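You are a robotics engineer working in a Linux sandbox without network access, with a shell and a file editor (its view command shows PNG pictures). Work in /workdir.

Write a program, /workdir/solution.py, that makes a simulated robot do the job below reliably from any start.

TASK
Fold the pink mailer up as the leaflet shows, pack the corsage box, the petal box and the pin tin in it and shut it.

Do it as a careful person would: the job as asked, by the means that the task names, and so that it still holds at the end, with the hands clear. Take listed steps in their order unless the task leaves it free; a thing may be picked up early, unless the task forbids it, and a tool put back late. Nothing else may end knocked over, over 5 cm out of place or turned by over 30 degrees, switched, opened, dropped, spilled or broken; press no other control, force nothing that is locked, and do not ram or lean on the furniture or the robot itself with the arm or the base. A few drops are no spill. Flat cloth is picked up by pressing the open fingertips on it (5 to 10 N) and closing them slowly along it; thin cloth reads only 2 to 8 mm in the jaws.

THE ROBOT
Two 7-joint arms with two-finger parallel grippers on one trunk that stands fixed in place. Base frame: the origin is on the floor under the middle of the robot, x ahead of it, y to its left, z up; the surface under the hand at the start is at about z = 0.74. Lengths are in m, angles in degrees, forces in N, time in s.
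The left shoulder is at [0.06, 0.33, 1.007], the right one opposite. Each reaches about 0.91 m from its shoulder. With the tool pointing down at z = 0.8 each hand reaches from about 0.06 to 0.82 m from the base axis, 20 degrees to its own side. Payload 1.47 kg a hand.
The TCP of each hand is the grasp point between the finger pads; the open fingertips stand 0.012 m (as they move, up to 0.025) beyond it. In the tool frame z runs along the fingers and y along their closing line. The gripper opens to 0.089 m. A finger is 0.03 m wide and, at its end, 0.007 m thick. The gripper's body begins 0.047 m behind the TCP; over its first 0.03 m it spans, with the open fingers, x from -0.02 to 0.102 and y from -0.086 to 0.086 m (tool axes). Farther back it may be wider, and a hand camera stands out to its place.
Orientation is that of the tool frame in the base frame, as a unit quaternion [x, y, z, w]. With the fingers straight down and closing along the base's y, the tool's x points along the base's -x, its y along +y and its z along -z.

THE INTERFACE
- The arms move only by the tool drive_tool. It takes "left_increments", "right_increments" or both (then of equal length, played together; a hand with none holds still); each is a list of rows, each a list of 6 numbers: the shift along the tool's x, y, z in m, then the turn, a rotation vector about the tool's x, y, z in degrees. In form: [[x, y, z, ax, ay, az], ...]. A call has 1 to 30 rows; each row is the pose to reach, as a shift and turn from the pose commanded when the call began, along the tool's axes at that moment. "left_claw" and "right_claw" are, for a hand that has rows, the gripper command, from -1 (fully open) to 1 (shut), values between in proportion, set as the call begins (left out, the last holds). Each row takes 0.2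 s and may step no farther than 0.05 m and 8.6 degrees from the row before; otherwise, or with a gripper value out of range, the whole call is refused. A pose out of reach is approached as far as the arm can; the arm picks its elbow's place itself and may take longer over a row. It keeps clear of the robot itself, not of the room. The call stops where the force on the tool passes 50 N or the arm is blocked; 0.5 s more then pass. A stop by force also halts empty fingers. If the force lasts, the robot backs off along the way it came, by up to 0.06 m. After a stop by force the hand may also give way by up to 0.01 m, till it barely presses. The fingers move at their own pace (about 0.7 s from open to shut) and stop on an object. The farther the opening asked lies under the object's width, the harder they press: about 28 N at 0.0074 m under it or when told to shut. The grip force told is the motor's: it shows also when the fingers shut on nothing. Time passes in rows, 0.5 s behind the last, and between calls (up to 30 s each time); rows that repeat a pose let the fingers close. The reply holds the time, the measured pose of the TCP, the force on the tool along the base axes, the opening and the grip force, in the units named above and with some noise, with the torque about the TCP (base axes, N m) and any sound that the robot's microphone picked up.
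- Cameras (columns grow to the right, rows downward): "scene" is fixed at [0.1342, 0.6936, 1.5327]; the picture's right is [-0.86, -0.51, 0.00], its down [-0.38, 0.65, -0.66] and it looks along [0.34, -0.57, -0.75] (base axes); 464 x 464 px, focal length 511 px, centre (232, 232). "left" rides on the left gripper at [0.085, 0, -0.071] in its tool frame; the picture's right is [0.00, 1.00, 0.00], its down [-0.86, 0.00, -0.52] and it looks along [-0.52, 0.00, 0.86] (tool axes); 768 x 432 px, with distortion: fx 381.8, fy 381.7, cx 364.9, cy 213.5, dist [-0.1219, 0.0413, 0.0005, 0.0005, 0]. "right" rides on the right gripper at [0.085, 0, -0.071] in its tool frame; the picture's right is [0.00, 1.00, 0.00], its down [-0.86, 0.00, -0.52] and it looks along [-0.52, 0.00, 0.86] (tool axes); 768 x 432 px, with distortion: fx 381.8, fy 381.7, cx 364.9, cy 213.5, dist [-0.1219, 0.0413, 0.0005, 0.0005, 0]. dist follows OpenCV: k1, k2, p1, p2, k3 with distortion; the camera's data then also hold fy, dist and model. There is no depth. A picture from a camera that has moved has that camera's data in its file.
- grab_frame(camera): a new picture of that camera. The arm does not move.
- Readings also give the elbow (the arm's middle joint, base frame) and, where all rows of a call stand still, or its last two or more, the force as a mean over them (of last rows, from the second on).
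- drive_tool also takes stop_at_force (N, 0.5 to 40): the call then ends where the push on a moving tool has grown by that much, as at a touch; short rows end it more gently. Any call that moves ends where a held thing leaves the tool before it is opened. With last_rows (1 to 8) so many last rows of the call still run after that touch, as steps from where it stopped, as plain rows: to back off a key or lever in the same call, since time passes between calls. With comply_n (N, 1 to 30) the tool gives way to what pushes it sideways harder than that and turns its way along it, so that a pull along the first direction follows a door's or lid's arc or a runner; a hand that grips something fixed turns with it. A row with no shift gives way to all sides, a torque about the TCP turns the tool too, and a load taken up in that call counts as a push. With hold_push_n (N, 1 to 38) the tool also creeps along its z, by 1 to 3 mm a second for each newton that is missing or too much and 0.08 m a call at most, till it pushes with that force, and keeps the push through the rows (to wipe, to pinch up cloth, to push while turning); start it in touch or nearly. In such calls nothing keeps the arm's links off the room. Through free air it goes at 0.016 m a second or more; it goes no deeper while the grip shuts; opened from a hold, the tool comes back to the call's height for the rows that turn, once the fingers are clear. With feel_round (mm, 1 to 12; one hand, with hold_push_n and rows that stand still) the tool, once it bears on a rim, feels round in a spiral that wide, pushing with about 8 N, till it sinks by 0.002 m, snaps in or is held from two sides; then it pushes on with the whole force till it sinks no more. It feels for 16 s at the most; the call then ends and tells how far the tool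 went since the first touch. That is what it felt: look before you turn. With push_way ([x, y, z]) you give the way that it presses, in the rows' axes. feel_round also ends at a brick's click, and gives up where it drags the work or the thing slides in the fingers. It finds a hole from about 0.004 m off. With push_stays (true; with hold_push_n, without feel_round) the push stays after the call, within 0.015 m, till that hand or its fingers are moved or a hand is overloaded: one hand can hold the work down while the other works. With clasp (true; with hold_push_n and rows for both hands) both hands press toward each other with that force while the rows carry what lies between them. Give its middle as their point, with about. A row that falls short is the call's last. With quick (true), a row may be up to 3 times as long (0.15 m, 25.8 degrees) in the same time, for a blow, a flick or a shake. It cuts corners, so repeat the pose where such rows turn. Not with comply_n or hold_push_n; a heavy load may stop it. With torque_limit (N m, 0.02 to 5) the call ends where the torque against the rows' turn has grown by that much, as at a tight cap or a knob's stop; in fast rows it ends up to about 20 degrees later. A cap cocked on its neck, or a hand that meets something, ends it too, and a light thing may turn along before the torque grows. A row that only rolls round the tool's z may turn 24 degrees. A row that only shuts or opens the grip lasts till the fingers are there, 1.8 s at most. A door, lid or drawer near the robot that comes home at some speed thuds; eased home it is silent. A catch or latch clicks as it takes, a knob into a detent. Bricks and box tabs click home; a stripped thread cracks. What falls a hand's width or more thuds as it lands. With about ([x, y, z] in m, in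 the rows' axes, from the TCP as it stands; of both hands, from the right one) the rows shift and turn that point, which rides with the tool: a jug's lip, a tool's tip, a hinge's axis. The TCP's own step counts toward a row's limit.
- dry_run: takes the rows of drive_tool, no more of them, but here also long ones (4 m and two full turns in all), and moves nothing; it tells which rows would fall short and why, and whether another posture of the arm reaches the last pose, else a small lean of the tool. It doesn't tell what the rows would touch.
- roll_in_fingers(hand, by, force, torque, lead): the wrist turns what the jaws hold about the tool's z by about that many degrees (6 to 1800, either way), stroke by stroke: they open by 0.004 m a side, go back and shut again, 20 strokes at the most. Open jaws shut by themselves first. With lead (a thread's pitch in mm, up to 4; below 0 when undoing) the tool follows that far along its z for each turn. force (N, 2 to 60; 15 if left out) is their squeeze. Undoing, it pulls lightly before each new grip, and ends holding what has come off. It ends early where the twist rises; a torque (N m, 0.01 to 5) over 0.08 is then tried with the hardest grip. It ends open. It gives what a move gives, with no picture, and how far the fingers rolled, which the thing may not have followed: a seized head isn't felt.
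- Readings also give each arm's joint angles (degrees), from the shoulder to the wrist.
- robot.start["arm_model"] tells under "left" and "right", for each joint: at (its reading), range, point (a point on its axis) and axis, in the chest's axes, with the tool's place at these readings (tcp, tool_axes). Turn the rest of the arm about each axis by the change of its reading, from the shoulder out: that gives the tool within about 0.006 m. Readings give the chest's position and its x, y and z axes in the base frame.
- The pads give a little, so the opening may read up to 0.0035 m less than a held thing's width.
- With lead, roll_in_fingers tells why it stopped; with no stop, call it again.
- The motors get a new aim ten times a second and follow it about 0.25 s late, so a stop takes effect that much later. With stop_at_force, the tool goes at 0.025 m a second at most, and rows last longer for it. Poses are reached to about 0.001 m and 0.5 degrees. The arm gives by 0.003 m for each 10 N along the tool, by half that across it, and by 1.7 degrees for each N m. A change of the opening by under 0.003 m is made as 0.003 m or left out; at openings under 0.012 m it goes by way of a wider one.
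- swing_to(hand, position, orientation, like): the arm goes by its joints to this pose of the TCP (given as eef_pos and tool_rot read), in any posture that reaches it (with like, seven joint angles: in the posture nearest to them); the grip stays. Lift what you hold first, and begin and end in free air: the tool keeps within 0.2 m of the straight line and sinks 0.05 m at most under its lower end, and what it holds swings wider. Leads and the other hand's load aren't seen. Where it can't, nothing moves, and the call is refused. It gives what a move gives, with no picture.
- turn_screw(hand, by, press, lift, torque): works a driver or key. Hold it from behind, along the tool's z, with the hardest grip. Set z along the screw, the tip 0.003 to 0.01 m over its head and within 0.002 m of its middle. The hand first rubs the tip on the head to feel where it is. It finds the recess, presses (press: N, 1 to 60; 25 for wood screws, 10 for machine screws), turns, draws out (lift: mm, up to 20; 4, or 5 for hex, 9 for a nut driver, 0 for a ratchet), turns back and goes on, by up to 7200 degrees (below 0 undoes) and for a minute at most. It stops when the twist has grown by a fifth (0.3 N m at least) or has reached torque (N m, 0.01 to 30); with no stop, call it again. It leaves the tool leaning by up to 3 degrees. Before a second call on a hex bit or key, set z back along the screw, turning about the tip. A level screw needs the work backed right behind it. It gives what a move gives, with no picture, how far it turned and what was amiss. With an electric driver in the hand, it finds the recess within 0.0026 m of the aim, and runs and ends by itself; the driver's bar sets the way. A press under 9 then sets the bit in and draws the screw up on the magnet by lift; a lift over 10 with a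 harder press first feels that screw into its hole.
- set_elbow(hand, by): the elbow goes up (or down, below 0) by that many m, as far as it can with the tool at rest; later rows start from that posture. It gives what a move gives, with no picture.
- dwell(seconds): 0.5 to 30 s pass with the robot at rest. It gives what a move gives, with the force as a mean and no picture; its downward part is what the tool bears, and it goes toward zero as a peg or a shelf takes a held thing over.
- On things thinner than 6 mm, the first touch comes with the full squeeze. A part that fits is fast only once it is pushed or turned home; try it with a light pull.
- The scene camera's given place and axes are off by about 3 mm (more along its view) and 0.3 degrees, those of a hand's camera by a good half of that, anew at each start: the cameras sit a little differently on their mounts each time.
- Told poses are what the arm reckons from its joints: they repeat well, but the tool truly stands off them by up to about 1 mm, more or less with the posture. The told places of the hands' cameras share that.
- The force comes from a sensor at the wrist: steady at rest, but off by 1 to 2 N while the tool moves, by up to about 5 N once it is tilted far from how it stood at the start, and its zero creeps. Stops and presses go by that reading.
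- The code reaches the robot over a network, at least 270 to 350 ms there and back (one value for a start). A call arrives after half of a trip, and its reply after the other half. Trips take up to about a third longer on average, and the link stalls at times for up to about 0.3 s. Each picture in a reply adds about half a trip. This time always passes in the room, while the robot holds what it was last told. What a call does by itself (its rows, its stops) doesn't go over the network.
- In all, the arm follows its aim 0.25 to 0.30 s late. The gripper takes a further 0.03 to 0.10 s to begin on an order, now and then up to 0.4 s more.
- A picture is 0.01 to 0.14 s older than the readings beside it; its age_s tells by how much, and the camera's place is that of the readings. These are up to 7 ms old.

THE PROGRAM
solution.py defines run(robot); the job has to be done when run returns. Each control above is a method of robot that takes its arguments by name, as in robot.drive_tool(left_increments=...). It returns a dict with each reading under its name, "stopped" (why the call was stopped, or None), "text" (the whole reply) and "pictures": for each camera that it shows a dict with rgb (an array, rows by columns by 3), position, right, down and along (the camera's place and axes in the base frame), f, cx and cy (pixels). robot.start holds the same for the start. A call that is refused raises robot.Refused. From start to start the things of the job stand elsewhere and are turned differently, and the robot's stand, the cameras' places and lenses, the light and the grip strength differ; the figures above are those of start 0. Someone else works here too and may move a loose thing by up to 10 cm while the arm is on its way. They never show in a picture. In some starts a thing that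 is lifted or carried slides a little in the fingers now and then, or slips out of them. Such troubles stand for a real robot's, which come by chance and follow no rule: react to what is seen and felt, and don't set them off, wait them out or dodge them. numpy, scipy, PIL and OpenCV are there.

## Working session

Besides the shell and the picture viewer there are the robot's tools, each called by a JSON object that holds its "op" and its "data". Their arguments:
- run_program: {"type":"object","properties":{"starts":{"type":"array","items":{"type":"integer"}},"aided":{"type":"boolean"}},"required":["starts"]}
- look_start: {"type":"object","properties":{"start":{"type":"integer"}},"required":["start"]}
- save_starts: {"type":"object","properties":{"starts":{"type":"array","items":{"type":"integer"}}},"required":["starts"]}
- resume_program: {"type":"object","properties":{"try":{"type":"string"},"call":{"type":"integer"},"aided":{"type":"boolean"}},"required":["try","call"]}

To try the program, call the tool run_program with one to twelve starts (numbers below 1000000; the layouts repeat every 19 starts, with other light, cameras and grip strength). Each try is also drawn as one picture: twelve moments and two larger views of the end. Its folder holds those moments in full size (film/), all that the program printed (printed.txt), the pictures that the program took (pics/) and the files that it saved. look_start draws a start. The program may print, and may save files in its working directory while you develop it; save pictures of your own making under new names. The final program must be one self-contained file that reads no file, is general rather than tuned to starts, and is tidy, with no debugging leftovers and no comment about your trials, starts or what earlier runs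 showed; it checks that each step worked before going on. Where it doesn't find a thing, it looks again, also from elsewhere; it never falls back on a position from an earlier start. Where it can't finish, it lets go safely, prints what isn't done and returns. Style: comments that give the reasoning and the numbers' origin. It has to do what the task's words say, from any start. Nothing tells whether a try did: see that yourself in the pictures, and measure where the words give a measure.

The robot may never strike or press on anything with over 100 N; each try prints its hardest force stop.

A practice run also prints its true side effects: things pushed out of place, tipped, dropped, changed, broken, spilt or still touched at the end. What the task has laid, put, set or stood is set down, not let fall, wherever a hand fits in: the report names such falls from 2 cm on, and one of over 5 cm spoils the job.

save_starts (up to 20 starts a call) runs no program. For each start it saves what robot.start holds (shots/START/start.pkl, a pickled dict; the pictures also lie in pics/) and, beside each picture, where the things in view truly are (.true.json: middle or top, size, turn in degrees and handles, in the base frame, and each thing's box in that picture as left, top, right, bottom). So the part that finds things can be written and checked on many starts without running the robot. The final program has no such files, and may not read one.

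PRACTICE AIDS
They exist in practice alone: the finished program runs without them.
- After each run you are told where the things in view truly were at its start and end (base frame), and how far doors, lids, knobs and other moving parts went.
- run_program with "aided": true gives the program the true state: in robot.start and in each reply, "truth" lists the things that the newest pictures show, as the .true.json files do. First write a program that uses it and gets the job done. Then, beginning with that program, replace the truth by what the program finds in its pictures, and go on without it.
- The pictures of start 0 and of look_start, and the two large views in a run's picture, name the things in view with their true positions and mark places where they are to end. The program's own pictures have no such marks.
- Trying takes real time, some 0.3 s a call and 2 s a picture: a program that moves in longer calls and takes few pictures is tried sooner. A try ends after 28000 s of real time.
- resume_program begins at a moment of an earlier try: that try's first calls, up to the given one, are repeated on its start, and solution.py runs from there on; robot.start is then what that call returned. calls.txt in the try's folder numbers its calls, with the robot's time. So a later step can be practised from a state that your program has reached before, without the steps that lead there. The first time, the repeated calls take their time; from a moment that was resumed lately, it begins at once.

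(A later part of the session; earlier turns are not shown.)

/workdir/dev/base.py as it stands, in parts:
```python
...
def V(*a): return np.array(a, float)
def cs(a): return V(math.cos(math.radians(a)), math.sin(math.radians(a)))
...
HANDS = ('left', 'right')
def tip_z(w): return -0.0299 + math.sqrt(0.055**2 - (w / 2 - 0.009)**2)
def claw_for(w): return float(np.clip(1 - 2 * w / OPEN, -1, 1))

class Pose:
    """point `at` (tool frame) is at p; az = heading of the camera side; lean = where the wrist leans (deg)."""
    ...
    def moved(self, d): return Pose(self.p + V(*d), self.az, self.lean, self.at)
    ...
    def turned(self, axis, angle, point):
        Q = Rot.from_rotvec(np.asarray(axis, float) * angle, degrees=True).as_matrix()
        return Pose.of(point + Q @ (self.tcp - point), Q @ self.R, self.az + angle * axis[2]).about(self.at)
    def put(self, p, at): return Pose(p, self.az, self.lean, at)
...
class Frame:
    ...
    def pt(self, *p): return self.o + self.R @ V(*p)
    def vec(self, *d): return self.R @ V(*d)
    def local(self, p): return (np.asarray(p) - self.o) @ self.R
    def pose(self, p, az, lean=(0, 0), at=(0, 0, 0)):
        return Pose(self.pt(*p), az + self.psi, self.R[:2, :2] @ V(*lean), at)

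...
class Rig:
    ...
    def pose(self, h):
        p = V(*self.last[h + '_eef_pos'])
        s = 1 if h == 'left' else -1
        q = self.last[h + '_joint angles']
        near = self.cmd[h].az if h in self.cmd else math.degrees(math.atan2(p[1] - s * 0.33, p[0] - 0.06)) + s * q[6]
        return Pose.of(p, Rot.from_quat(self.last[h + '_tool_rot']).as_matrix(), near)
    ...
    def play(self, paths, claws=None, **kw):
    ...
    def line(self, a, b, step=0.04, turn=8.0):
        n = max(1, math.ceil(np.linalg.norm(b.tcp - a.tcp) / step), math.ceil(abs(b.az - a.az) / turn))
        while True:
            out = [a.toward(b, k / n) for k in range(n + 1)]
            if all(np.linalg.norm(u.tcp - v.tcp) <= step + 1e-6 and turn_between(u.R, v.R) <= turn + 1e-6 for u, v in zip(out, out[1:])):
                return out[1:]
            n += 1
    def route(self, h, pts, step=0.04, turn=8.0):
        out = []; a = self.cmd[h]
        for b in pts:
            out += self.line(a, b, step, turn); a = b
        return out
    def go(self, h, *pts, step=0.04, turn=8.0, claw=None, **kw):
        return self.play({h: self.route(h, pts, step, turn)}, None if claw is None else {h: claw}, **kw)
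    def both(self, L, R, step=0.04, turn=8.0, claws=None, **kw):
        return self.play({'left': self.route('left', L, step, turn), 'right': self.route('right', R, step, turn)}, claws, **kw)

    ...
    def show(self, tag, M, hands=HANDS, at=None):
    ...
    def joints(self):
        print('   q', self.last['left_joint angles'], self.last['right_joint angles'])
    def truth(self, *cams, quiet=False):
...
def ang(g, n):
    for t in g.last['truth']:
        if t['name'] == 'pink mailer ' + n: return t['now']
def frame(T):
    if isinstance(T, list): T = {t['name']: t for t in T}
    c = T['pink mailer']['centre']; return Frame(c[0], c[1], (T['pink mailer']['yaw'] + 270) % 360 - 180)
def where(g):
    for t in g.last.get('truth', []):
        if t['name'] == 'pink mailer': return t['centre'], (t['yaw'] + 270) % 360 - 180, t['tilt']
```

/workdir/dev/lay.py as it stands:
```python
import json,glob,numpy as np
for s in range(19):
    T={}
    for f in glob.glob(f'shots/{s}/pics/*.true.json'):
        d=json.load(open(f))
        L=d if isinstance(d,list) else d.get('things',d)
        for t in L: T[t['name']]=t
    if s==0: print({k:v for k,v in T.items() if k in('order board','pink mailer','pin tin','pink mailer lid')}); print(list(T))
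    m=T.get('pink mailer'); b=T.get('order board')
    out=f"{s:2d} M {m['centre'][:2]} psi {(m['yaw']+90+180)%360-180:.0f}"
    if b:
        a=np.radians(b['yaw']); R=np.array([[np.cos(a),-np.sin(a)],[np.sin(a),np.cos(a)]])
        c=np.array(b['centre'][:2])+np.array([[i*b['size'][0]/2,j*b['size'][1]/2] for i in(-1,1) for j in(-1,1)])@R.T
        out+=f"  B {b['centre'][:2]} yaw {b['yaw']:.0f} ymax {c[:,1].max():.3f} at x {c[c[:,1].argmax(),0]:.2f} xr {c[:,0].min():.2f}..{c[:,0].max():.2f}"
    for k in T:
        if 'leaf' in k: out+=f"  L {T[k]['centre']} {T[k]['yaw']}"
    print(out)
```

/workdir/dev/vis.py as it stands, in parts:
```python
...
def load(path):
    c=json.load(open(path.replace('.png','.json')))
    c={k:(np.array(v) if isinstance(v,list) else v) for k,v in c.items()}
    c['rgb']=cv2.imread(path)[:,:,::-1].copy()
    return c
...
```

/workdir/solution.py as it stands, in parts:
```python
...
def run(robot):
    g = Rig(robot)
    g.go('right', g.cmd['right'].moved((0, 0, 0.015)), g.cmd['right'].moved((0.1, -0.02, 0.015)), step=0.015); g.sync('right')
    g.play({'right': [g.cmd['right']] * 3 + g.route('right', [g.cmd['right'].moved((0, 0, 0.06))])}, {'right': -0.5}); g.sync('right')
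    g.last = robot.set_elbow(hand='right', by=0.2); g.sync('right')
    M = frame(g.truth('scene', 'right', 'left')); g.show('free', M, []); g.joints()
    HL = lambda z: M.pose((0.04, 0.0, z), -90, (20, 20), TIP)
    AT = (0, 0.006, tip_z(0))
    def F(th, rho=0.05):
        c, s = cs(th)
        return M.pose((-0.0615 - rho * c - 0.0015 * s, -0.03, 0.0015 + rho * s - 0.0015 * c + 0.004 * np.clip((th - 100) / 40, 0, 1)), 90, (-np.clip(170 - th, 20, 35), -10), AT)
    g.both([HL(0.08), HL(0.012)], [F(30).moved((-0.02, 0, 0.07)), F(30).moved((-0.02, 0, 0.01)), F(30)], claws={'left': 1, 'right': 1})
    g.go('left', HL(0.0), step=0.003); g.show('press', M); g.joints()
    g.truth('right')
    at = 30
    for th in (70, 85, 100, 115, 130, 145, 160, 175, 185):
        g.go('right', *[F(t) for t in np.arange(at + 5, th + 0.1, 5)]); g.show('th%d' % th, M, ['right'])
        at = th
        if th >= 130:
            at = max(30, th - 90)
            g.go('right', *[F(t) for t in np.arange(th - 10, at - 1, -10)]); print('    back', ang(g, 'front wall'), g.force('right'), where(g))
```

View /workdir/runs/018_start0/film.png

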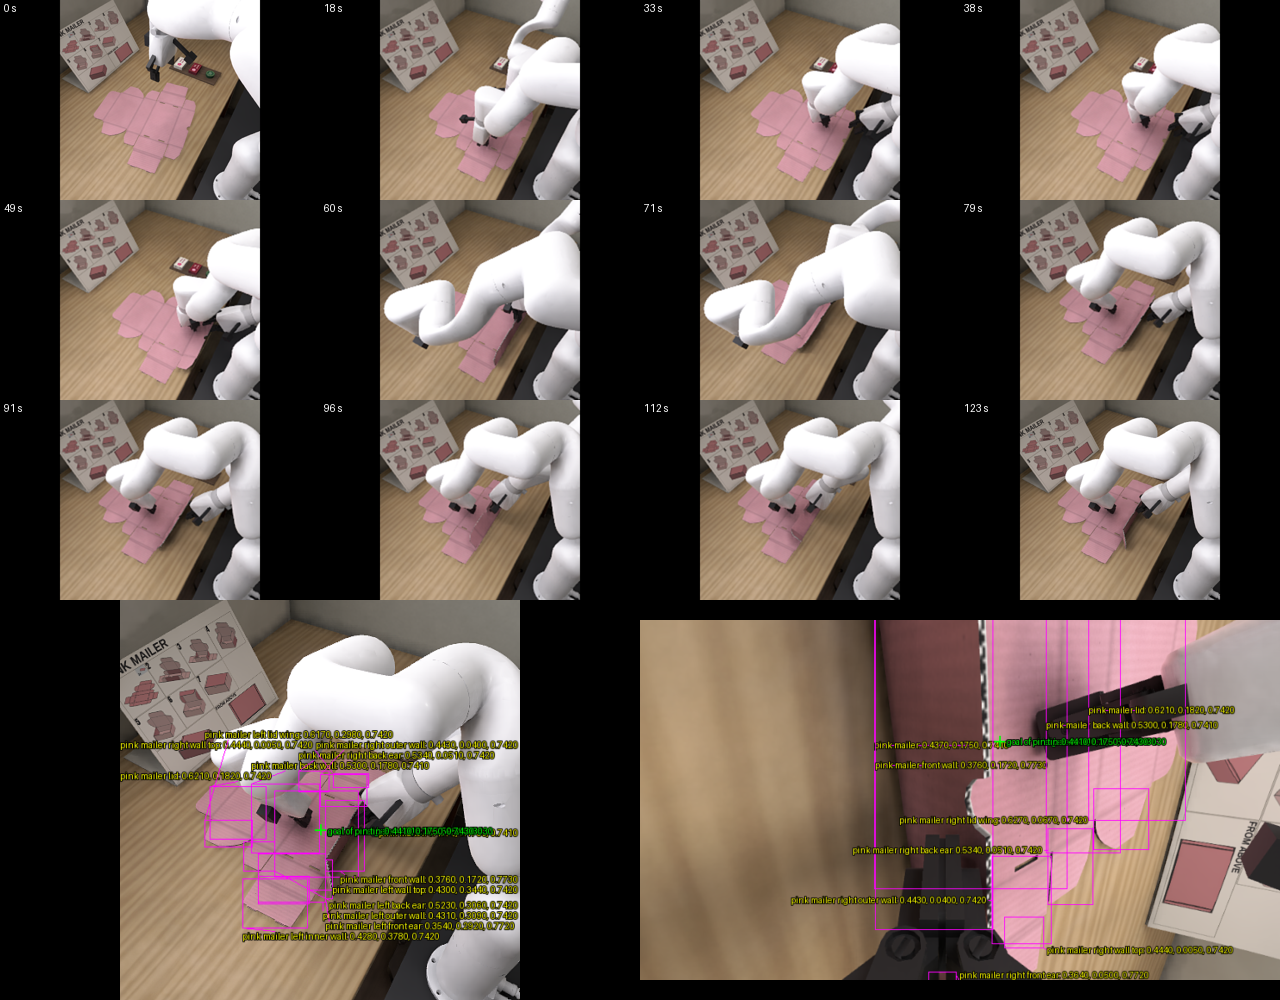

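```bash
cd /workdir && cat runs/014_start0/printed.txt | cut -c1-250; cat dev/vis.py; cat out.sh; python3 -c "
import json
for t in json.load(open('shots/0/pics/000_scene.true.json')): print(t)
" | cut -c1-330
```

```text
   T ([0.419, 0.2, 0.741], -79.0, 0) 
stroke     t=19.0 | l p=[-57.  106.6   2.6] e=[ 2.9 -0.   4.1] F=[2.6 0.8 8.2] w=0.0 | r p=[-120.2  -72.     2.7] e=[ 4.3 -0.   4.2] F=[ 3.6 -3.3  9.6] w=0.0 | 
    asked [-128.   -3.    0.] -17.7 ([0.34, 0.2, 0.741], 3.0, 0)
   T ([0.339, 0.2, 0.741], -87.0, 0) 
stroke     t=25.7 | l p=[19.2 94.   2.3] e=[-0.4  0.1  3.8] F=[-5.2  1.8 12. ] w=0.0 | r p=[  4.  -94.2   2.8] e=[2.3 1.1 4.3] F=[ 2.5 -0.3  6.3] w=0.0 | 
    asked [ 1. -1.  0.] -4.8 ([0.34, 0.2, 0.741], 1.0, 0)
   T ([0.34, 0.2, 0.741], -89.0, 0) 
tool y [7.88010754e-01 1.79130747e-16 6.15661475e-01]
A          t=32.8 | l p=[ -3.  -29.8   7.8] e=[-0.   0.6 -0.2] F=[-0.5  0.   0.1] w=0.0 | r p=[-124.5  -59.9   19.6] e=[-0.   0.1 -0.4] F=[-0.1 -0.3  0.2] w=29.9 | 
   q [25.1, -2.7, 0.4, 158.0, 25.8, 32.2, -42.4] [-37.0, -35.3, 117.5, 138.5, -47.7, 8.1, 41.8]
A          t=35.0 | l p=[ -3.  -29.8   7.8] e=[-0.   0.6 -0.2] F=[-0.8  0.1  0.1] w=0.0 | r p=[-1.245e+02 -6.020e+01 -1.000e-01] e=[-0.  -0.2 -0.1] F=[ 0.  -0.2  0.3] w=29.9 | 
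   T ([0.34, 0.2, 0.741], -89.0, 0) 
press      t=38.0 | l p=[ -2.6 -30.5   2.7] e=[ 0.4 -0.1  3.7] F=[-4.   1.8 10.6] w=0.0 | r p=[-124.5  -60.3    0. ] e=[-0.  -0.3  0. ] F=[-0.2 -0.1  0.3] w=29.9 | 
slid       t=41.2 | l p=[-42.2 -31.5   3. ] e=[ 4.6 -1.1  4. ] F=[3.1 2.  8.9] w=0.0 | r p=[-124.4  -60.3    0. ] e=[ 0.1 -0.3  0. ] F=[-0.1  0.   0.1] w=29.9 | 
([0.319, 0.198, 0.741], 1.0, 0)
th8        t=43.3 | l p=[-42.5 -31.6   3.1] e=[ 4.3 -1.2  4.1] F=[2.9 1.5 8.3] w=0.0 | r p=[-125.3  -60.3    7.9] e=[-1.2 -0.3 -0.9] F=[-2.9 -1.4 -1.6] w=30.4 | FW=4.7
th16       t=45.1 | l p=[-42.7 -31.6   3.1] e=[ 4.1 -1.2  4.1] F=[2.1 1.5 8.5] w=0.0 | r p=[-125.1  -60.4   16.7] e=[-2.7 -0.4 -0.7] F=[-4.7 -2.4 -2.4] w=30.8 | FW=11.2
th28       t=47.0 | l p=[-41.9 -31.6   3.2] e=[ 4.9 -1.2  4.2] F=[3.7 1.5 7.2] w=0.0 | r p=[-121.6  -61.1   28.3] e=[-3.8 -1.1 -1.5] F=[-6.5 -2.2 -2.8] w=31.3 | FW=17.7
th40       t=49.2 | l p=[-41.  -31.8   3.6] e=[ 5.8 -1.4  4.6] F=[5.  1.9 8.7] w=0.0 | r p=[-114.8  -60.5   39.9] e=[-4.1 -0.5 -1. ] F=[-6.8 -1.1 -2.1] w=31.3 | FW=27.5
grasp      t=51.5 | l p=[-40.7 -31.9   4. ] e=[ 6.1 -1.5  5. ] F=[5.2 1.5 9.7] w=0.0 | r p=[-101.4  -57.4   40. ] e=[-0.1  2.6  5.1] F=[-2.4  1.1  9.9] w=4.4 | FW=34.6
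off        t=54.5 | r p=[-101.   -57.4   40.2] e=[0.3 2.6 5.3] F=[-2.   1.7  9.7] w=4.4 | FW=34.5
([0.332, 0.201, 0.742], 1.0, 0)
th70       t=56.6 | r p=[-77.  -56.4  60.4] e=[ 2.3  3.6 10. ] F=[-0.9 -0.8 16.9] w=5.5 | FW=60.6 RBE=0.5 ROW=0.5
    tq [-0.68, -0.75, 0.05] ([0.333, 0.2, 0.742], 0.0, 0)
th90       t=58.4 | r p=[-53.6 -56.4  67.5] e=[ 7.9  3.6 14. ] F=[ 5.  -2.5 20.2] w=4.8 | FW=82.5 RBE=0.5 ROW=0.5
    tq [-0.23, -0.7, 0.29] ([0.333, 0.2, 0.741], 0.0, 0)
th105      t=59.9 | r p=[-37.2 -56.4  66.4] e=[10.8  3.6 14.7] F=[ 6.7  1.1 18.7] w=3.7 | FW=101.4 RBE=0.5 ROW=0.5
    tq [0.01, -0.39, 0.03] ([0.329, 0.199, 0.742], 0.0, 0)
th115      t=61.2 | r p=[-30.5 -57.   61.8] e=[ 9.   3.  13.2] F=[ 5.   1.4 17.3] w=3.2 | FW=113.7 RBE=0.5 ROW=0.5
    tq [0.21, -0.11, -0.1] ([0.322, 0.199, 0.741], 0.0, 0)
th105      t=62.9 | r p=[-40.9 -57.1  65.4] e=[ 7.1  2.9 13.7] F=[ 1.7 -3.7 21.6] w=2.8 | FW=104.7 RBE=0.5 ROW=0.5
    tq [0.33, 0.08, -0.06]
th100      t=64.0 | r p=[-46.3 -56.9  66.6] e=[ 6.2  3.1 13.9] F=[ 1.4 -3.1 21.8] w=2.8 | FW=99.7 RBE=0.4 ROW=0.5
    tq [-0.03, 0.01, -0.05]
th95       t=65.2 | r p=[-52.2 -57.1  67.2] e=[ 4.8  2.9 13.9] F=[ 0.4 -4.4 21.8] w=3.2 | FW=94.8 RBE=0.4 ROW=0.5
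    tq [0.25, -0.02, 0.22]
th90       t=66.4 | r p=[-57.8 -56.9  67.2] e=[ 3.7  3.1 13.7] F=[-1.  -5.1 22.9] w=3.2 | FW=89.7 RBE=0.4 ROW=0.5
    tq [0.38, -0.05, 0.11]
   q [10.8, -6.6, -34.3, 132.4, 16.3, 62.1, -122.0] [-80.4, -19.2, 147.8, 129.6, 41.4, 23.7, -56.6]
open       t=69.2 | r p=[-57.7 -56.9  67.1] e=[ 3.8  3.1 13.6] F=[-0.2  0.  -0.1] w=40.0 | FW=59.8 RBE=0.4
   T ([0.334, 0.2, 0.742], -89.0, 0) FW=60
later      t=76.7 | FW=59.8 RBE=0.4 RLW=0.4
import json, numpy as np, cv2, glob, os
def load(path):
    c=json.load(open(path.replace('.png','.json')))
    c={k:(np.array(v) if isinstance(v,list) else v) for k,v in c.items()}
    c['rgb']=cv2.imread(path)[:,:,::-1].copy()
    return c
def project(c,P):
    d=np.asarray(P,float)-c['position']
    z=d@c['along']; x=d@c['right']/z; y=d@c['down']/z
    if 'dist' in c:
        k1,k2,p1,p2,k3=c['dist']; r2=x*x+y*y; f=1+k1*r2+k2*r2*r2+k3*r2**3
        x,y=x*f+2*p1*x*y+p2*(r2+2*x*x), y*f+p1*(r2+2*y*y)+2*p2*x*y
    return np.stack([c['cx']+c['f']*x,c['cy']+c.get('fy',c['f'])*y],-1)
def ray(c,uv):
    uv=np.asarray(uv,float).reshape(-1,1,2)
    K=np.array([[c['f'],0,c['cx']],[0,c.get('fy',c['f']),c['cy']],[0,0,1]])
    xy=cv2.undistortPoints(uv,K,np.array(c.get('dist',[0,0,0,0,0]),float)).reshape(-1,2)
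    return xy[:,:1]*c['right']+xy[:,1:]*c['down']+c['along']
def onplane(c,uv,z):
    d=ray(c,uv); return c['position']+d*((z-c['position'][2])/d[:,2])[:,None]
def rect(c,o,eu,ev,w,h,res):
    u,v=np.meshgrid(np.arange(w),np.arange(h))
    P=o+(u[...,None]*eu+v[...,None]*ev)*res
    m=project(c,P).astype(np.float32)
    return cv2.remap(c['rgb'],m[...,0],m[...,1],cv2.INTER_CUBIC)
#!/bin/bash
# print the newest run's output (all but what the tool reply already showed)
d=$(ls -d /workdir/runs/* | tail -${2:-1} | head -1); echo $d; head -c -${1:-1900} $d/printed.txt | cut -c1-200; echo; date +%T
time_s
things
```

```bash
cd /workdir && cat > dev/s1.py <<'EOF'
TIP = (0, 0, tip_z(0))
EDGE = 0.207
def look(g, *cams):
    return frame(g.truth(*(cams or ('scene',))))
def stroke(g, M, N):
    d = N.pt(0.01, 0, 0) - M.pt(0.01, 0, 0); a = N.psi - M.psi
    k = min(1 / 0.62, 60 / max(abs(a), 1e-6), 0.15 / np.linalg.norm(d))
    d, a = d * k, a * k
    c = M.pt(0.01, 0, 0) - 0.19 * d
    def P(h, s, z):
        u = cs(a * (s - 0.5) + (90 if h == 'left' else -90))
        return Pose(c + s * d + V(0.095 * u[0], 0.095 * u[1], z), 0, (0, 0), TIP)
    g.both([P('left', 0, 0.06), P('left', 0, 0.006)], [P('right', 0, 0.06), P('right', 0, 0.006)], claws={'left': 1, 'right': 1})
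    n = math.ceil((np.linalg.norm(d) + math.radians(abs(a)) * 0.095) / 0.006)
    g.play({h: [P(h, 0, z) for z in (0.004, 0.002, 0, -0.0015, -0.0015)] + [P(h, i / n, -0.0015) for i in range(1, n + 1)] for h in HANDS})
    g.both([g.cmd['left'].moved((0, 0, 0.06))], [g.cmd['right'].moved((0, 0, 0.06))])
def align(g):
    g.last = g.r.set_elbow(hand='right', by=0.2)
    g.both([Pose((0.4, 0.25, 0.95), -90), Pose((0.4, 0.28, 0.93), 0)], [Pose((0.4, -0.1, 0.95), 90), Pose((0.4, 0.05, 0.93), 0)], claws={'left': 1, 'right': 1})
    N = Frame(EDGE + 0.1245 + 0.008, 0.2, 0)
    for i in range(4):
        M = look(g)
        if np.linalg.norm(M.o - N.o) < 0.008 and abs(M.psi) < 3.5: break
        stroke(g, M, N)
    return M
def front_pt(th, rho, out=0.0, y=0.0):
    c, s = cs(th)
    return (-0.0615 - rho * c - out * s, y, 0.0015 + rho * s - out * c)
def scoop(g, M):
    Y = -0.06; w = 0.03; gam = 15; over = 0.013
    F = Frame(EDGE - over + 0.1245, M.o[1], 0)
    hinge = F.pt(-0.0615, 0, 0.0015); ax = F.vec(0, 1, 0)
    G = lambda th: F.pose((-0.0615, Y, 0.0535), 90, (0, -gam)).turned(ax, th - 90, hinge)
    S = lambda th, tt, s: G(tt).put(F.pt(*front_pt(th, 0.063, 0.0015, Y)), (0, -w / 2, tip_z(w) - s))
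    A = S(0, 52, 0.008)
    HL = lambda x, z: Pose(M.pt(x, -0.03, z), -45, (10, 10), TIP)
    g.both([HL(-0.025, 0.06), HL(-0.025, 0.008)], [A.moved((0.05, -0.1, 0.1)), A.moved((0, 0, 0.06)), A.moved((0, 0, 0.02))], claws={'right': claw_for(w)})
    g.go('right', A, step=0.004, stop_at_force=4)
    d = (M.o[0] - F.o[0]) / 0.6 + 0.008
    g.go('left', HL(-0.025, -0.001), HL(-0.025, -0.001).moved((-d, 0, 0)), step=0.003); g.show('slid', F); print(where(g))
    g.go('right', *[S(*a) for a in ((8, 46, 0.009), (16, 40, 0.012), (28, 40, 0.022), (40, 40, 0.035))], step=0.004, turn=3); g.show('scooped', F)
    g.play({'right': g.line(g.cmd['right'], G(40), 0.004) + [G(40)] * 3}, {'right': 1}); g.show('grasp', F)
    g.go('left', g.cmd['left'].moved((0, 0, 0.02)), Pose(M.pt(0.1, 0.22, 0.15), -90, (0, 20), TIP))
    up = lambda th: G(th).moved((0, 0, 0.008 * min(1, (th - 40) / 50)))
    g.go('right', *[up(t) for t in range(45, 106, 5)], up(90)); g.show('rolled', F, ['right']); print(where(g))
    x0 = max(0.39, EDGE + 0.125)
    g.go('right', g.cmd['right'].moved((0, 0, 0.008)), g.cmd['right'].moved((x0 - F.o[0] - 0.01, 0, 0.008)), step=0.015); g.show('carried', F, ['right']); print(where(g))
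    c = g.cmd['right']
    g.play({'right': [c] * 3 + g.route('right', [c.moved((0, 0, 0.06))])}, {'right': claw_for(0.04)}); g.show('open', F, [])
def crease_front(g, M, goal=157):
    HL = lambda z: M.pose((0.04, 0.0, z), -90, (20, 20), TIP)
    AT = (0, 0.006, tip_z(0))
    def F(th, rho=0.05):
        return M.pose(V(*front_pt(th, rho, 0.0015, -0.02)) + V(0, 0, 0.004 * np.clip((th - 100) / 40, 0, 1)), 90, (-np.clip(170 - th, 20, 35), -10), AT)
    g.both([HL(0.08), HL(0.012)], [F(30).moved((-0.02, 0, 0.07)), F(30).moved((-0.02, 0, 0.01)), F(30)], claws={'left': 1, 'right': 1})
    g.go('left', HL(-0.001), step=0.003); g.show('press', M)
    at = 30
    for th in (130, 160, 170, 176, 182):
        g.go('right', *[F(t) for t in np.linspace(at, th, int((th - at) / 5) + 1)[1:]]); g.show('th%d' % th, M, ['right']); at = th
        if ang(g, 'front wall') > goal: break
    g.go('right', *[F(t) for t in np.arange(at - 10, 69, -10)], F(70).moved((0, 0, 0.06))); g.show('back', M, [])
    g.go('left', HL(0.01), HL(0.12)); print(where(g))
def pinch_front(g, M, hand='right', y=-0.05):
    s = 1 if hand == 'left' else -1
    P = M.pose((-0.0615, y, 0.045), -90 * s, (0, 25 * s))
    up = P.moved(-0.045 * P.R[:, 2])
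    g.go(hand, up.moved((0, 0, 0.02)), up, claw=claw_for(0.045))
    g.go(hand, P, step=0.01)
    g.play({hand: [P]}, {hand: 1}); g.show('pinch', M, [hand])
    return P
def back_wall(g, M):
    P = pinch_front(g, M)
    H = 0.09
    hinge = M.pt(-0.0615, 0, 0.0015); ax = M.vec(0, 1, 0)
    R = lambda h, tilt: P.turned(ax, -tilt, hinge).moved((0, 0, h))
    def W(th, lam, h=0.0, back=0.0):
        c, s = cs(th)
        lh = M.pt(0.0615 + 0.063 * c, 0, 0.0015 + 0.063 * s + h)
        p = M.pose((0, 0, 0), 0, (0, 90)).turned(V(0, 0, 1), -15, M.o)
        p = p.moved(lh - M.o + M.vec(0.072, 0.122, 0))
        return p.moved(-back * p.R[:, 2]).turned(ax, -lam, lh)
    g.go('right', R(0.03, 0), R(H, 20), step=0.015); g.show('lifted', M, ['right']); print(where(g))
    T = g.truth('scene')
    for n in ('lid', 'left lid wing', 'back wall'): print(n, np.round(M.local(T[n]['centre']) * 1000), T[n].get('tilt'))
    g.go('left', W(0, 0, H, 0.07).moved((0, 0, 0.05)), W(0, 0, H, 0.07), claw=claw_for(0.06)); g.show('near', M, ['left']); g.joints()
    g.truth('scene', 'left')
    return
def run(robot):
    g = Rig(robot)
    M = align(g)
    scoop(g, M)
    crease_front(g, look(g))
    back_wall(g, look(g))
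EOF
cat dev/base.py dev/s1.py > solution.py; python3 -c "import solution"; python3 dev/lay.py 2>/dev/null | head -24 | cut -c1-200
```

```text
{'pink mailer': {'name': 'pink mailer', 'centre': [0.419, 0.2, 0.741], 'size': [0.206, 0.123, 0.003], 'yaw': -79.0, 'tilt': 0, 'foot_top_z': [0.74, 0.743], 'box': [231, 5, 462, 168]}, 'pin tin': {'nam
['pink mailer', 'corsage box', 'pink mailer inside', 'petal box', 'pin tin', 'order board', 'pink mailer front wall', 'pink mailer back wall', 'pink mailer left outer wall', 'pink mailer left front ea
 0 M [0.419, 0.2] psi 11  B [0.432, -0.177] yaw -90 ymax -0.122 at x 0.56 xr 0.30..0.56
 1 M [0.343, 0.181] psi -33  B [0.533, -0.214] yaw 93 ymax -0.152 at x 0.66 xr 0.40..0.67
 2 M [0.372, 0.109] psi -20
 3 M [0.479, 0.035] psi -47  B [0.41, -0.272] yaw 68 ymax -0.172 at x 0.31 xr 0.27..0.55
 4 M [0.585, 0.284] psi 50  B [0.567, -0.204] yaw -147 ymax -0.065 at x 0.54 xr 0.45..0.68
 5 M [0.473, 0.147] psi 28  B [0.567, -0.239] yaw -25 ymax -0.098 at x 0.57 xr 0.46..0.67
 6 M [0.49, 0.278] psi 21  B [0.511, -0.119] yaw -133 ymax 0.010 at x 0.45 xr 0.38..0.64
 7 M [0.369, 0.181] psi 0  B [0.351, -0.158] yaw 84 ymax -0.090 at x 0.23 xr 0.22..0.49
 8 M [0.438, 0.255] psi -13  B [0.559, -0.066] yaw 34 ymax 0.073 at x 0.53 xr 0.44..0.68
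 9 M [0.525, 0.245] psi 33  B [0.504, -0.2] yaw -139 ymax -0.066 at x 0.46 xr 0.38..0.63
10 M [0.427, 0.19] psi 32  B [0.495, -0.146] yaw 106 ymax -0.057 at x 0.60 xr 0.35..0.64
11 M [0.45, 0.105] psi 31  B [0.418, -0.304] yaw 88 ymax -0.244 at x 0.29 xr 0.29..0.55
12 M [0.388, 0.128] psi 29  B [0.38, -0.306] yaw -170 ymax -0.168 at x 0.41 xr 0.30..0.46
13 M [0.403, 0.238] psi 56  B [0.448, -0.153] yaw -137 ymax -0.020 at x 0.40 xr 0.32..0.58
14 M [0.524, 0.228] psi 12  B [0.47, -0.159] yaw -46 ymax -0.029 at x 0.53 xr 0.34..0.60
15 M [0.444, 0.236] psi -7  B [0.486, -0.156] yaw 35 ymax -0.018 at x 0.46 xr 0.37..0.61
16 M [0.447, 0.142] psi -22
17 M [0.394, -0.008] psi -34  B [0.458, -0.355] yaw 121 ymax -0.241 at x 0.54 xr 0.32..0.60
18 M [0.408, 0.145] psi 20
```

{"op": "run_program", "data": {"starts": [0], "aided": true}}

```text
start 0: the program crashed; ended at 80 s after 32 calls; force stops 0; side effects: mailer front is still touched; picture: runs/019_start0/film.png
truly, at the start (base frame, m): pink mailer middle [0.419, 0.2, 0.741], turned -79.0 degrees; corsage box middle [0.517, -0.177, 0.756], turned -90.0 degrees; pink mailer inside top [0.423, 0.201, 0.743], turned -79.0 degrees; petal box middle [0.432, -0.177, 0.755], turned -90.0 degrees; pin tin middle [0.347, -0.177, 0.754], turned -90.0 degrees; order board middle [0.432, -0.177, 0.743], turned -90.0 degrees; pink mailer front wall middle [0.328, 0.183, 0.741], turned to 0.0 degrees (shut 90.0, open 0.0); pink mailer back wall middle [0.511, 0.217, 0.741], turned to -0.0 degrees (shut 90.0, open 0.0); pink mailer left outer wall middle [0.394, 0.333, 0.741], turned to 0.0 degrees (shut 90.0, open 0.0); pink mailer left front ear middle [0.306, 0.309, 0.741], turned to -0.0 degrees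 (shut 90.0, open 0.0); pink mailer right outer wall middle [0.444, 0.067, 0.741], turned to 0.0 degrees (shut 90.0, open 0.0); pink mailer left back ear middle [0.486, 0.342, 0.741], turned to 0.0 degrees (shut 90.0, open 0.0); pink mailer left wall top middle [0.388, 0.367, 0.741], turned to 0.0 degrees (shut 90.0, open 0.0); pink mailer right front ear middle [0.352, 0.058, 0.741], turned to -0.0 degrees (shut 90.0, open 0.0); pink mailer right back ear middle [0.533, 0.092, 0.741], turned to 0.0 degrees (shut 90.0, open 0.0); pink mailer right wall top middle [0.45, 0.033, 0.741], turned to 0.0 degrees (shut 90.0, open 0.0)
truly, at the end (base frame, m): pink mailer middle [0.403, 0.192, 0.816], turned -88.0 degrees; corsage box middle [0.517, -0.177, 0.756], turned -90.0 degrees; pink mailer inside top [0.407, 0.192, 0.816], turned -88.0 degrees; petal box middle [0.432, -0.177, 0.755], turned -90.0 degrees; pin tin middle [0.347, -0.177, 0.754], turned -90.0 degrees; pink mailer front wall middle [0.333, 0.19, 0.861], turned to 55.6 degrees (shut 90.0, open 0.0); pink mailer right front ear middle [0.322, 0.067, 0.855], turned to -36.0 degrees (shut 90.0, open 0.0); pink mailer back wall middle [0.493, 0.195, 0.792], turned to 0.2 degrees (shut 90.0, open 0.0); pink mailer right outer wall middle [0.408, 0.057, 0.816], turned to 0.1 degrees (shut 90.0, open 0.0); pink mailer left outer wall middle [0.398, 0.327, 0.815], turned to 0.0 degrees (shut 90.0, open 0.0); pink mailer right wall top middle [0.409, 0.022, 0.816], turned to -0.0 degrees (shut 90.0, open 0.0); pink mailer left back ear middle [0.487, 0.322, 0.792], turned to 0.2 degrees (shut 90.0, open 0.0); pink mailer right back ear middle [0.496, 0.067, 0.793], turned to 0.8 degrees (shut 90.0, open 0.0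); pink mailer lid middle [0.582, 0.198, 0.77], turned to 0.5 degrees (shut 90.0, open 0.0); pink mailer left front ear middle [0.314, 0.311, 0.854], turned to -36.0 degrees (shut 90.0, open 0.0); pink mailer right inner wall middle [0.41, -0.012, 0.817], turned to -0.0 degrees (shut 90.0, open 0.0)
truly, parts that move: pink mailer front wall turns from 90 (shut) to 0 (open) degrees: 0 at the start, 0 to 160.4 on the way, 55.6 at the end; pink mailer back wall turns from 90 (shut) to 0 (open) degrees: -0 at the start, -0 to 1.2 on the way, 0.2 at the end; pink mailer left outer wall turns from 90 (shut) to 0 (open) degrees: 0 at the start, 0 to 0.2 on the way, 0 at the end; pink mailer left front ear turns from 90 (shut) to 0 (open) degrees: -0 at the start, -74.8 to -0 on the way, -36 at the end; pink mailer right outer wall turns from 90 (shut) to 0 (open) degrees: 0 at the start, 0 to 0.6 on the way, 0.1 at the end; pink mailer left back ear turns from 90 (shut) to 0 (open) degrees: 0 at the start, 0 to 0.2 on the way, 0.2 at the end; pink mailer left wall top turns from 90 (shut) to 0 (open) degrees: 0 at the start, 0 to 0 on the way, -0 at the end; pink mailer right front ear turns from 90 (shut) to 0 (open) degrees: -0 at the start, -74.8 to -0 on the way, -36 at the end
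 -32.5   2.8] e=[ 5.  -1.2  3.8] F=[3.1 0.8 7.6] w=0.0 | r p=[-114.9  -59.8   39.9] e=[-4.2  0.2 -0.9] F=[-5.8 -1.2 -2.2] w=30.8 | FW=28.3
grasp      t=38.5 | l p=[-39.1 -32.7   3. ] e=[ 5.3 -1.4  4. ] F=[3.4 0.3 7.4] w=0.0 | r p=[-100.8  -56.9   39.8] e=[0.5 3.1 4.9] F=[-1.9  1.3 10.6] w=4.4 | FW=35.1
rolled     t=45.7 | r p=[-59.2 -58.3  67.2] e=[2.3 1.7 5.7] F=[-0.6 -2.3 10.8] w=3.2 | FW=89.3 RBE=0.9 ROW=0.5
([0.321, 0.193, 0.741], 0.0, 0)
carried    t=47.8 | r p=[  0.  -60.1  69.8] e=[ 0.  -0.1  0.3] F=[-0.5 -0.3  0.9] w=3.2 | BW=1.2 FW=88.0 RBE=0.9 ROW=0.5
([0.381, 0.192, 0.743], 0.0, 1)
open       t=50.1 | FW=48.2
   T ([0.402, 0.193, 0.742], -89.0, 0) FW=48
press      t=55.5 | l p=[41.   0.2  7.6] e=[1.  0.2 8.6] F=[-8.3  2.1 19.7] w=0.0 | r p=[-105.6  -20.5   25.6] e=[-0.  -0.5  0.4] F=[-0.2  0.   0. ] w=0.0 | FW=48.2 RBE=0.9
th130      t=60.4 | r p=[-32.5 -20.   44.7] e=[-2.  -0.   0.9] F=[-4.  -1.3  1.2] w=0.0 | FW=123.0 RBE=0.9
th160      t=62.7 | r p=[-18. -19.  32.] e=[-2.9  1.   8. ] F=[-9.8 -4.6 13.7] w=0.0 | FW=144.5 LFE=-19.6 RBE=0.9 RFE=-19.6
th170      t=64.1 | r p=[-14.9 -18.9  27.2] e=[-2.4  1.1 11.6] F=[-10.6  -7.5  18.2] w=0.0 | FW=151.8 LFE=-43.3 RBE=0.9 RFE=-43.3
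th176      t=65.3 | r p=[-12.1 -18.9  21.6] e=[-0.3  1.1 11.1] F=[-7.5 -6.  17.2] w=0.0 | FW=160.4 LFE=-74.8 RBE=0.8 RFE=-74.8
back       t=68.8 | FW=86.6 LFE=-36.1 RBE=0.8 RFE=-36.1
([0.405, 0.192, 0.742], 2.0, 0)
   T ([0.405, 0.192, 0.742], -88.0, 0) FW=87 LFE=-36 RBE=1 RFE=-36
pinch      t=76.8 | r p=[-61.4 -50.7  44.6] e=[ 0.1 -0.7 -0.4] F=[-0.1 -0.1  0.2] w=2.8 | FW=89.8 LFE=-36.0 RBE=0.8 RFE=-36.0
lifted     t=79.1 | r p=[-75.8 -50.3 132.1] e=[ 0.6 -0.3 -0.3] F=[ 0.   0.  -0.6] w=2.8 | FW=55.5 LFE=-36.0 lid=0.5 RBE=0.8 RFE=-36.0
([0.403, 0.192, 0.816], 2.0, 15)
   T ([0.403, 0.192, 0.816], -88.0, 15) FW=56 LFE=-36 lid=0 RBE=1 RFE=-36
lid [176.  -0.  30.] None
Traceback (most recent call last):
  File "solution.py", line 229, in run
    back_wall(g, look(g))
    ~~~~~~~~~^^^^^^^^^^^^
  File "solution.py", line 220, in back_wall
    for n in ('lid', 'left lid wing', 'back wall'): print(n, np.round(M.local(T[n]['centre']) * 1000), T[n].get('tilt'))
                                                                              ~^^^
KeyError: 'left lid wing'
```

```bash
cd /workdir && ./out.sh
```

```text
/workdir/runs/019_start0
   T ([0.419, 0.2, 0.741], -79.0, 0) 
   T ([0.338, 0.2, 0.741], -87.0, 0) 
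slid       t=31.8 | l p=[-40.2 -32.6   3.2] e=[ 4.2 -1.3  4.2] F=[ 2.6 -0.4  5.1] w=0.0 | r p=[-124.5  -60.4    0.4] e=[-0.  -0.4  0.4] F=[ 0.1 -0.1  0.1] w=29.9 | 
([0.319, 0.198, 0.741], 3.0, 0)
scooped    t=36.2 | l p=[-39.4 -32.5   2.8] e=[ 5.  -1.2  3.8] F=[3.1 0.8 7.6] w=0.0 | r p=[-114.9  -59.8   39.9] e=[-4.2  0.2 -0.9] F=[-5.8 -1.2 -2.2] w=30.8 | FW=28.3
grasp      t=38.5 | l p=[-39.1 -32.7   3. ] e=[ 5.3 -1.4  4. ] F=[3.4 0.3 7.4] w=0.0 | r p=[-100.8  -56.9   39.8] e=[0.5 3.1 4.9] F=[-1.9  1.3 10.6] w=4.4 | FW=35.1
rolled     t=45.7 | r p=[-59.2 -58.3  67.2] e=[2.3 1.7 5.7] F=[-0.6 -2.3 10.8] w=3.2 | FW=89.3 RBE=0.9 ROW=0.5
([0.321, 0.193, 0.741], 0.0, 0)
carried    t=47.8 | r p=[  0.  -60.1  69.8] e=[ 0.  -0.1  0.3] F=[-0.5 -0.3  0.9] w=3.2 | BW=1.2 FW=88.0 RBE=0.9 ROW=0.5
([0.381, 0.192, 0.743], 0.0, 1)

17:51:48
```

```bash
cd /workdir && tail -8 runs/019_start0/calls.txt | cut -c1-150; python3 - <<'EOF'
s=open('dev/s1.py').read()
i=s.index('def back_wall'); 
s=s[:i]+'''def back_wall(g, M, P=None):
    if P is None: P = pinch_front(g, M)
    H = 0.17; ramp = math.degrees(math.asin(H / 0.3635))
    hinge = M.pt(-0.0615, 0, 0.0015); ax = M.vec(0, 1, 0)
    arm = lambda l, a: M.vec(l * cs(a)[0], 0, l * cs(a)[1])
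    R = lambda h, tilt: P.turned(ax, tilt, hinge).moved((0, 0, h))
    def W(h, floor, wall, lid, back=0.0, down=0.0):
        lh = hinge + V(0, 0, h) + arm(0.123, floor) + arm(0.063, wall)
        p = M.pose((0, 0, 0), 0, (0, 72)).moved(lh - M.o + M.vec(0.058, 0.092, 0))
        return p.moved(-(0.026 + back) * p.R[:, 2]).turned(ax, -lid, lh).moved((0, 0, -down))
    a = (H, -ramp, -ramp, -ramp)
    near = W(*a, back=0.055, down=0.018)
    g.both([near.moved((0, 0.02, 0.08))], [R(0.03, 0), R(H, 12)], step=0.03, claws={'left': claw_for(0.04)}); g.show('lifted', M); print(where(g)); g.joints()
    g.go('left', near); g.truth('left')
    g.go('left', W(*a, down=0.004), step=0.01); g.show('in', M); g.truth('left', 'scene')
    g.play({'left': [W(*a)]}, {'left': 1}); g.show('pinched', M); g.joints()
    def move(a, b, n):
        S = [V(*a) + (V(*b) - V(*a)) * k / n for k in range(1, n + 1)]
        g.play({'left': [W(*s) for s in S], 'right': [R(s[0], 12 * s[0] / H) for s in S]})
        g.show(str(b[2]), M); print('    ', where(g), g.last['left_torque'])
        return b
    a = move(a, (0.07, -3, 0, 2), 8)
    a = move(a, (0.0, 0, 40, 42), 10)
    a = move(a, (0.0, 0, 85, 85), 9); g.joints()
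    for th in (120, 140, 150, 160, 170, 178):
        a = move(a, (0.0, 0, th, 85), max(3, int((th - a[2]) / 5)))
        if (ang(g, 'back wall') or 0) > 157: break
    g.joints(); g.truth('scene', 'left')
    a = move(a, (0.0, 0, 90, 80), 10)
    c = g.cmd['left']
    g.play({'left': [c] * 3 + g.route('left', [c.moved(-0.06 * c.R[:, 2])])}, {'left': claw_for(0.04)}); g.show('open', M)
    g.truth('scene', 'left', 'right')
def run(robot):
    g = Rig(robot)
    M = Frame(0.405, 0.192, 2)
    P = M.pose((-0.0615, -0.05, 0.045), 90, (0, -25))
    back_wall(g, M, P)
'''
open('dev/s1.py','w').write(s)
EOF
cat dev/base.py dev/s1.py > solution.py
```

```text
25 68.8 s drive_tool
26 70.6 s drive_tool
27 70.9 s grab_frame
28 73.3 s drive_tool
29 75.3 s drive_tool
30 76.8 s drive_tool
31 79.1 s drive_tool
32 79.5 s grab_frame
```

{"op": "resume_program", "data": {"try": "019_start0", "call": 30, "aided": true}}

```text
start 0: the program ran to its end; ended at 114 s after 23 calls; force stops 0; side effects: mailer front is still touched; picture: runs/020_start0/film.png
truly, at the start (base frame, m): pink mailer middle [0.419, 0.2, 0.741], turned -79.0 degrees; corsage box middle [0.517, -0.177, 0.756], turned -90.0 degrees; pink mailer inside top [0.423, 0.201, 0.743], turned -79.0 degrees; petal box middle [0.432, -0.177, 0.755], turned -90.0 degrees; pin tin middle [0.347, -0.177, 0.754], turned -90.0 degrees; order board middle [0.432, -0.177, 0.743], turned -90.0 degrees; pink mailer front wall middle [0.328, 0.183, 0.741], turned to 0.0 degrees (shut 90.0, open 0.0); pink mailer back wall middle [0.511, 0.217, 0.741], turned to -0.0 degrees (shut 90.0, open 0.0); pink mailer left outer wall middle [0.394, 0.333, 0.741], turned to 0.0 degrees (shut 90.0, open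 0.0); pink mailer left front ear middle [0.306, 0.309, 0.741], turned to -0.0 degrees (shut 90.0, open 0.0); pink mailer right outer wall middle [0.444, 0.067, 0.741], turned to 0.0 degrees (shut 90.0, open 0.0); pink mailer left back ear middle [0.486, 0.342, 0.741], turned to 0.0 degrees (shut 90.0, open 0.0); pink mailer left wall top middle [0.388, 0.367, 0.741], turned to 0.0 degrees (shut 90.0, open 0.0); pink mailer right front ear middle [0.352, 0.058, 0.741], turned to -0.0 degrees (shut 90.0, open 0.0); pink mailer right back ear middle [0.533, 0.092, 0.741], turned to 0.0 degrees (shut 90.0, open 0.0); pink mailer right wall top middle [0.45, 0.033, 0.741], turned to 0.0 degrees (shut 90.0, open 0.0)
truly, at the end (base frame, m): pink mailer middle [0.405, 0.193, 0.742], turned -88.0 degrees; corsage box middle [0.517, -0.177, 0.756], turned -90.0 degrees; pink mailer inside top [0.409, 0.193, 0.743], turned -88.0 degrees; petal box middle [0.432, -0.177, 0.755], turned -90.0 degrees; pin tin middle [0.347, -0.177, 0.754], turned -90.0 degrees; pink mailer front wall middle [0.343, 0.19, 0.773], turned to 90.0 degrees (shut 90.0, open 0.0); pink mailer right front ear middle [0.332, 0.068, 0.772], turned to -36.0 degrees (shut 90.0, open 0.0); pink mailer left lid wing middle [0.5, 0.311, 0.856], turned to 6.8 degrees (shut 90.0, open 0.0); pink mailer right outer wall middle [0.41, 0.058, 0.742], turned to 0.4 degrees (shut 90.0, open 0.0); pink mailer left back ear middle [0.481, 0.317, 0.77], turned to -36.9 degrees (shut 90.0, open 0.0); pink mailer left inner wall middle [0.397, 0.397, 0.743], turned to -0.0 degrees (shut 90.0, open 0.0); pink mailer back wall middle [0.469, 0.195, 0.773], turned to 85.6 degrees (shut 90.0, open 0.0); pink mailer left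 outer wall middle [0.4, 0.328, 0.742], turned to 0.6 degrees (shut 90.0, open 0.0); pink mailer right wall top middle [0.411, 0.023, 0.742], turned to -0.0 degrees (shut 90.0, open 0.0); pink mailer right back ear middle [0.489, 0.074, 0.77], turned to -36.9 degrees (shut 90.0, open 0.0); pink mailer left front ear middle [0.323, 0.312, 0.772], turned to -36.0 degrees (shut 90.0, open 0.0)
truly, parts that move: pink mailer front wall turns from 90 (shut) to 0 (open) degrees: 0 at the start, 0 to 160.4 on the way, 90 at the end; pink mailer back wall turns from 90 (shut) to 0 (open) degrees: -0 at the start, -0 to 162 on the way, 85.6 at the end; pink mailer left outer wall turns from 90 (shut) to 0 (open) degrees: 0 at the start, 0 to 1.7 on the way, 0.6 at the end; pink mailer left front ear turns from 90 (shut) to 0 (open) degrees: -0 at the start, -74.8 to -0 on the way, -36 at the end; pink mailer right outer wall turns from 90 (shut) to 0 (open) degrees: 0 at the start, -1.1 to 0.6 on the way, 0.4 at the end; pink mailer left back ear turns from 90 (shut) to 0 (open) degrees: 0 at the start, -74.2 to 0.2 on the way, -36.9 at the end; pink mailer left wall top turns from 90 (shut) to 0 (open) degrees: 0 at the start, 0 to 0 on the way, -0 at the end; pink mailer right front ear turns from 90 (shut) to 0 (open) degrees: -0 at the start, -74.8 to -0 on the way, -36 at the end
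-21.9 RBE=0.8 RFE=-36.0 ROW=0.5
     ([0.401, 0.194, 0.742], 3.0, 0) [0.37, -0.38, 0.2]
140        t=99.8 | l p=[  9.8 116.7 104.7] e=[-0.5  0.   4.2] F=[-3.7  1.9 16. ] w=3.2 | r p=[-61.9 -50.4  45.2] e=[-0.4 -0.4  0.2] F=[-1.5 -0.1 -0.3] w=3.2 | BW=135.5 FW=90.2 LBE=-1.0 LFE=-36.0 LLW=16.7 LOW=0.4 lid=-49.8 RBE=-0.5 RFE=-36.0 RLW=0.8 ROW=-0.7
     ([0.403, 0.193, 0.742], 3.0, 0) [0.43, 0.0, 0.01]
150        t=101.4 | l p=[  5.3 117.   99.7] e=[1.3 0.3 8.2] F=[-2.5  1.9 26. ] w=3.2 | r p=[-62.  -50.2  45.4] e=[-0.5 -0.2  0.4] F=[-1.3  0.1  0.1] w=3.2 | BW=141.1 FW=90.1 LBE=-6.9 LFE=-36.0 LLW=16.8 LOW=0.6 lid=-54.8 RBE=-6.8 RFE=-36.0 RLW=0.8 ROW=-1.1
     ([0.403, 0.193, 0.742], 3.0, 0) [0.32, -0.13, 0.03]
160        t=103.0 | l p=[  1.8 116.2  93.6] e=[ 2.4 -0.5 12.1] F=[-1.   2.3 35.5] w=2.8 | r p=[-62.3 -50.4  44.7] e=[-0.8 -0.4 -0.3] F=[-1.2 -1.  -2. ] w=3.2 | BW=146.6 FW=90.4 LBE=-19.7 LFE=-36.0 LLW=16.8 LOW=0.6 lid=-60.6 RFE=-36.0 RLW=0.8
     ([0.403, 0.193, 0.742], 3.0, 0) [-0.18, -0.22, 0.07]
170        t=104.6 | l p=[ -1.1 116.3  83.9] e=[ 2.4 -0.4 13. ] F=[-3.   2.7 39.7] w=2.8 | r p=[-62.5 -50.2  44.8] e=[-1.  -0.2 -0.2] F=[-1.6 -1.2 -3.2] w=3.2 | BW=151.3 FW=90.4 LBE=-33.8 LFE=-36.0 LLW=16.5 LOW=0.8 lid=-65.5 RFE=-36.0 RLW=0.8
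     ([0.403, 0.193, 0.742], 3.0, 0) [-0.39, -0.14, 0.05]
178        t=106.1 | l p=[ -3.9 115.8  74.7] e=[ 0.5 -0.9 12.5] F=[-4.4  2.  38.4] w=3.2 | r p=[-62.6 -50.2  44.8] e=[-1.1 -0.2 -0.2] F=[-2.3 -1.8 -2.9] w=3.2 | BW=158.0 FW=90.5 LBE=-57.0 LFE=-36.0 LLW=16.5 LOW=0.8 lid=-72.9 RFE=-36.0 RLW=0.8
     ([0.403, 0.193, 0.742], 3.0, 0) [-0.43, -0.05, 0.06]
   q [-15.1, 37.9, -24.1, 138.5, 76.3, 106.4, -173.1] [-93.1, -27.8, 149.5, 121.9, 69.3, 28.2, -91.6]
   T ([0.403, 0.193, 0.741], -87.0, 0) BW=162 FW=90 LBE=-74 LFE=-36 LLW=16 LOW=1 lid=-78 RBE=-74 RFE=-36 RLW=1
90         t=110.3 | l p=[ 63.5 115.5 122.5] e=[-0.2 -1.3 -0.5] F=[-2.9 -2.1  2. ] w=3.2 | r p=[-60.1 -49.1  46.3] e=[1.4 0.9 1.3] F=[ 1.2  2.7 -0.1] w=3.2 | BW=89.2 FW=92.4 LBE=-36.9 LFE=-36.0 LLW=17.4 LOW=0.7 lid=-12.6 RBE=-36.9 RFE=-36.0 ROW=0.5
     ([0.406, 0.194, 0.746], 2.0, 2) [0.02, 0.26, 0.15]
open       t=112.6 | l p=[ 45.4 173.7 125.9] e=[-0.  -0.1 -0.3] F=[-1.5  0.3  2.5] w=40.0 | r p=[-61.  -50.1  45.2] e=[ 0.5 -0.1  0.2] F=[-0.2  0.   0.3] w=3.2 | BW=86.8 FW=90.0 LBE=-36.9 LFE=-36.0 LLW=6.8 LOW=0.6 lid=-30.6 RBE=-36.9 RFE=-36.0 RLW=0.7 ROW=0.4
   T ([0.405, 0.193, 0.742], -88.0, 0) BW=86 FW=90 LBE=-37 LFE=-36 LLW=7 LOW=1 lid=-31 RBE=-37 RFE=-36
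```

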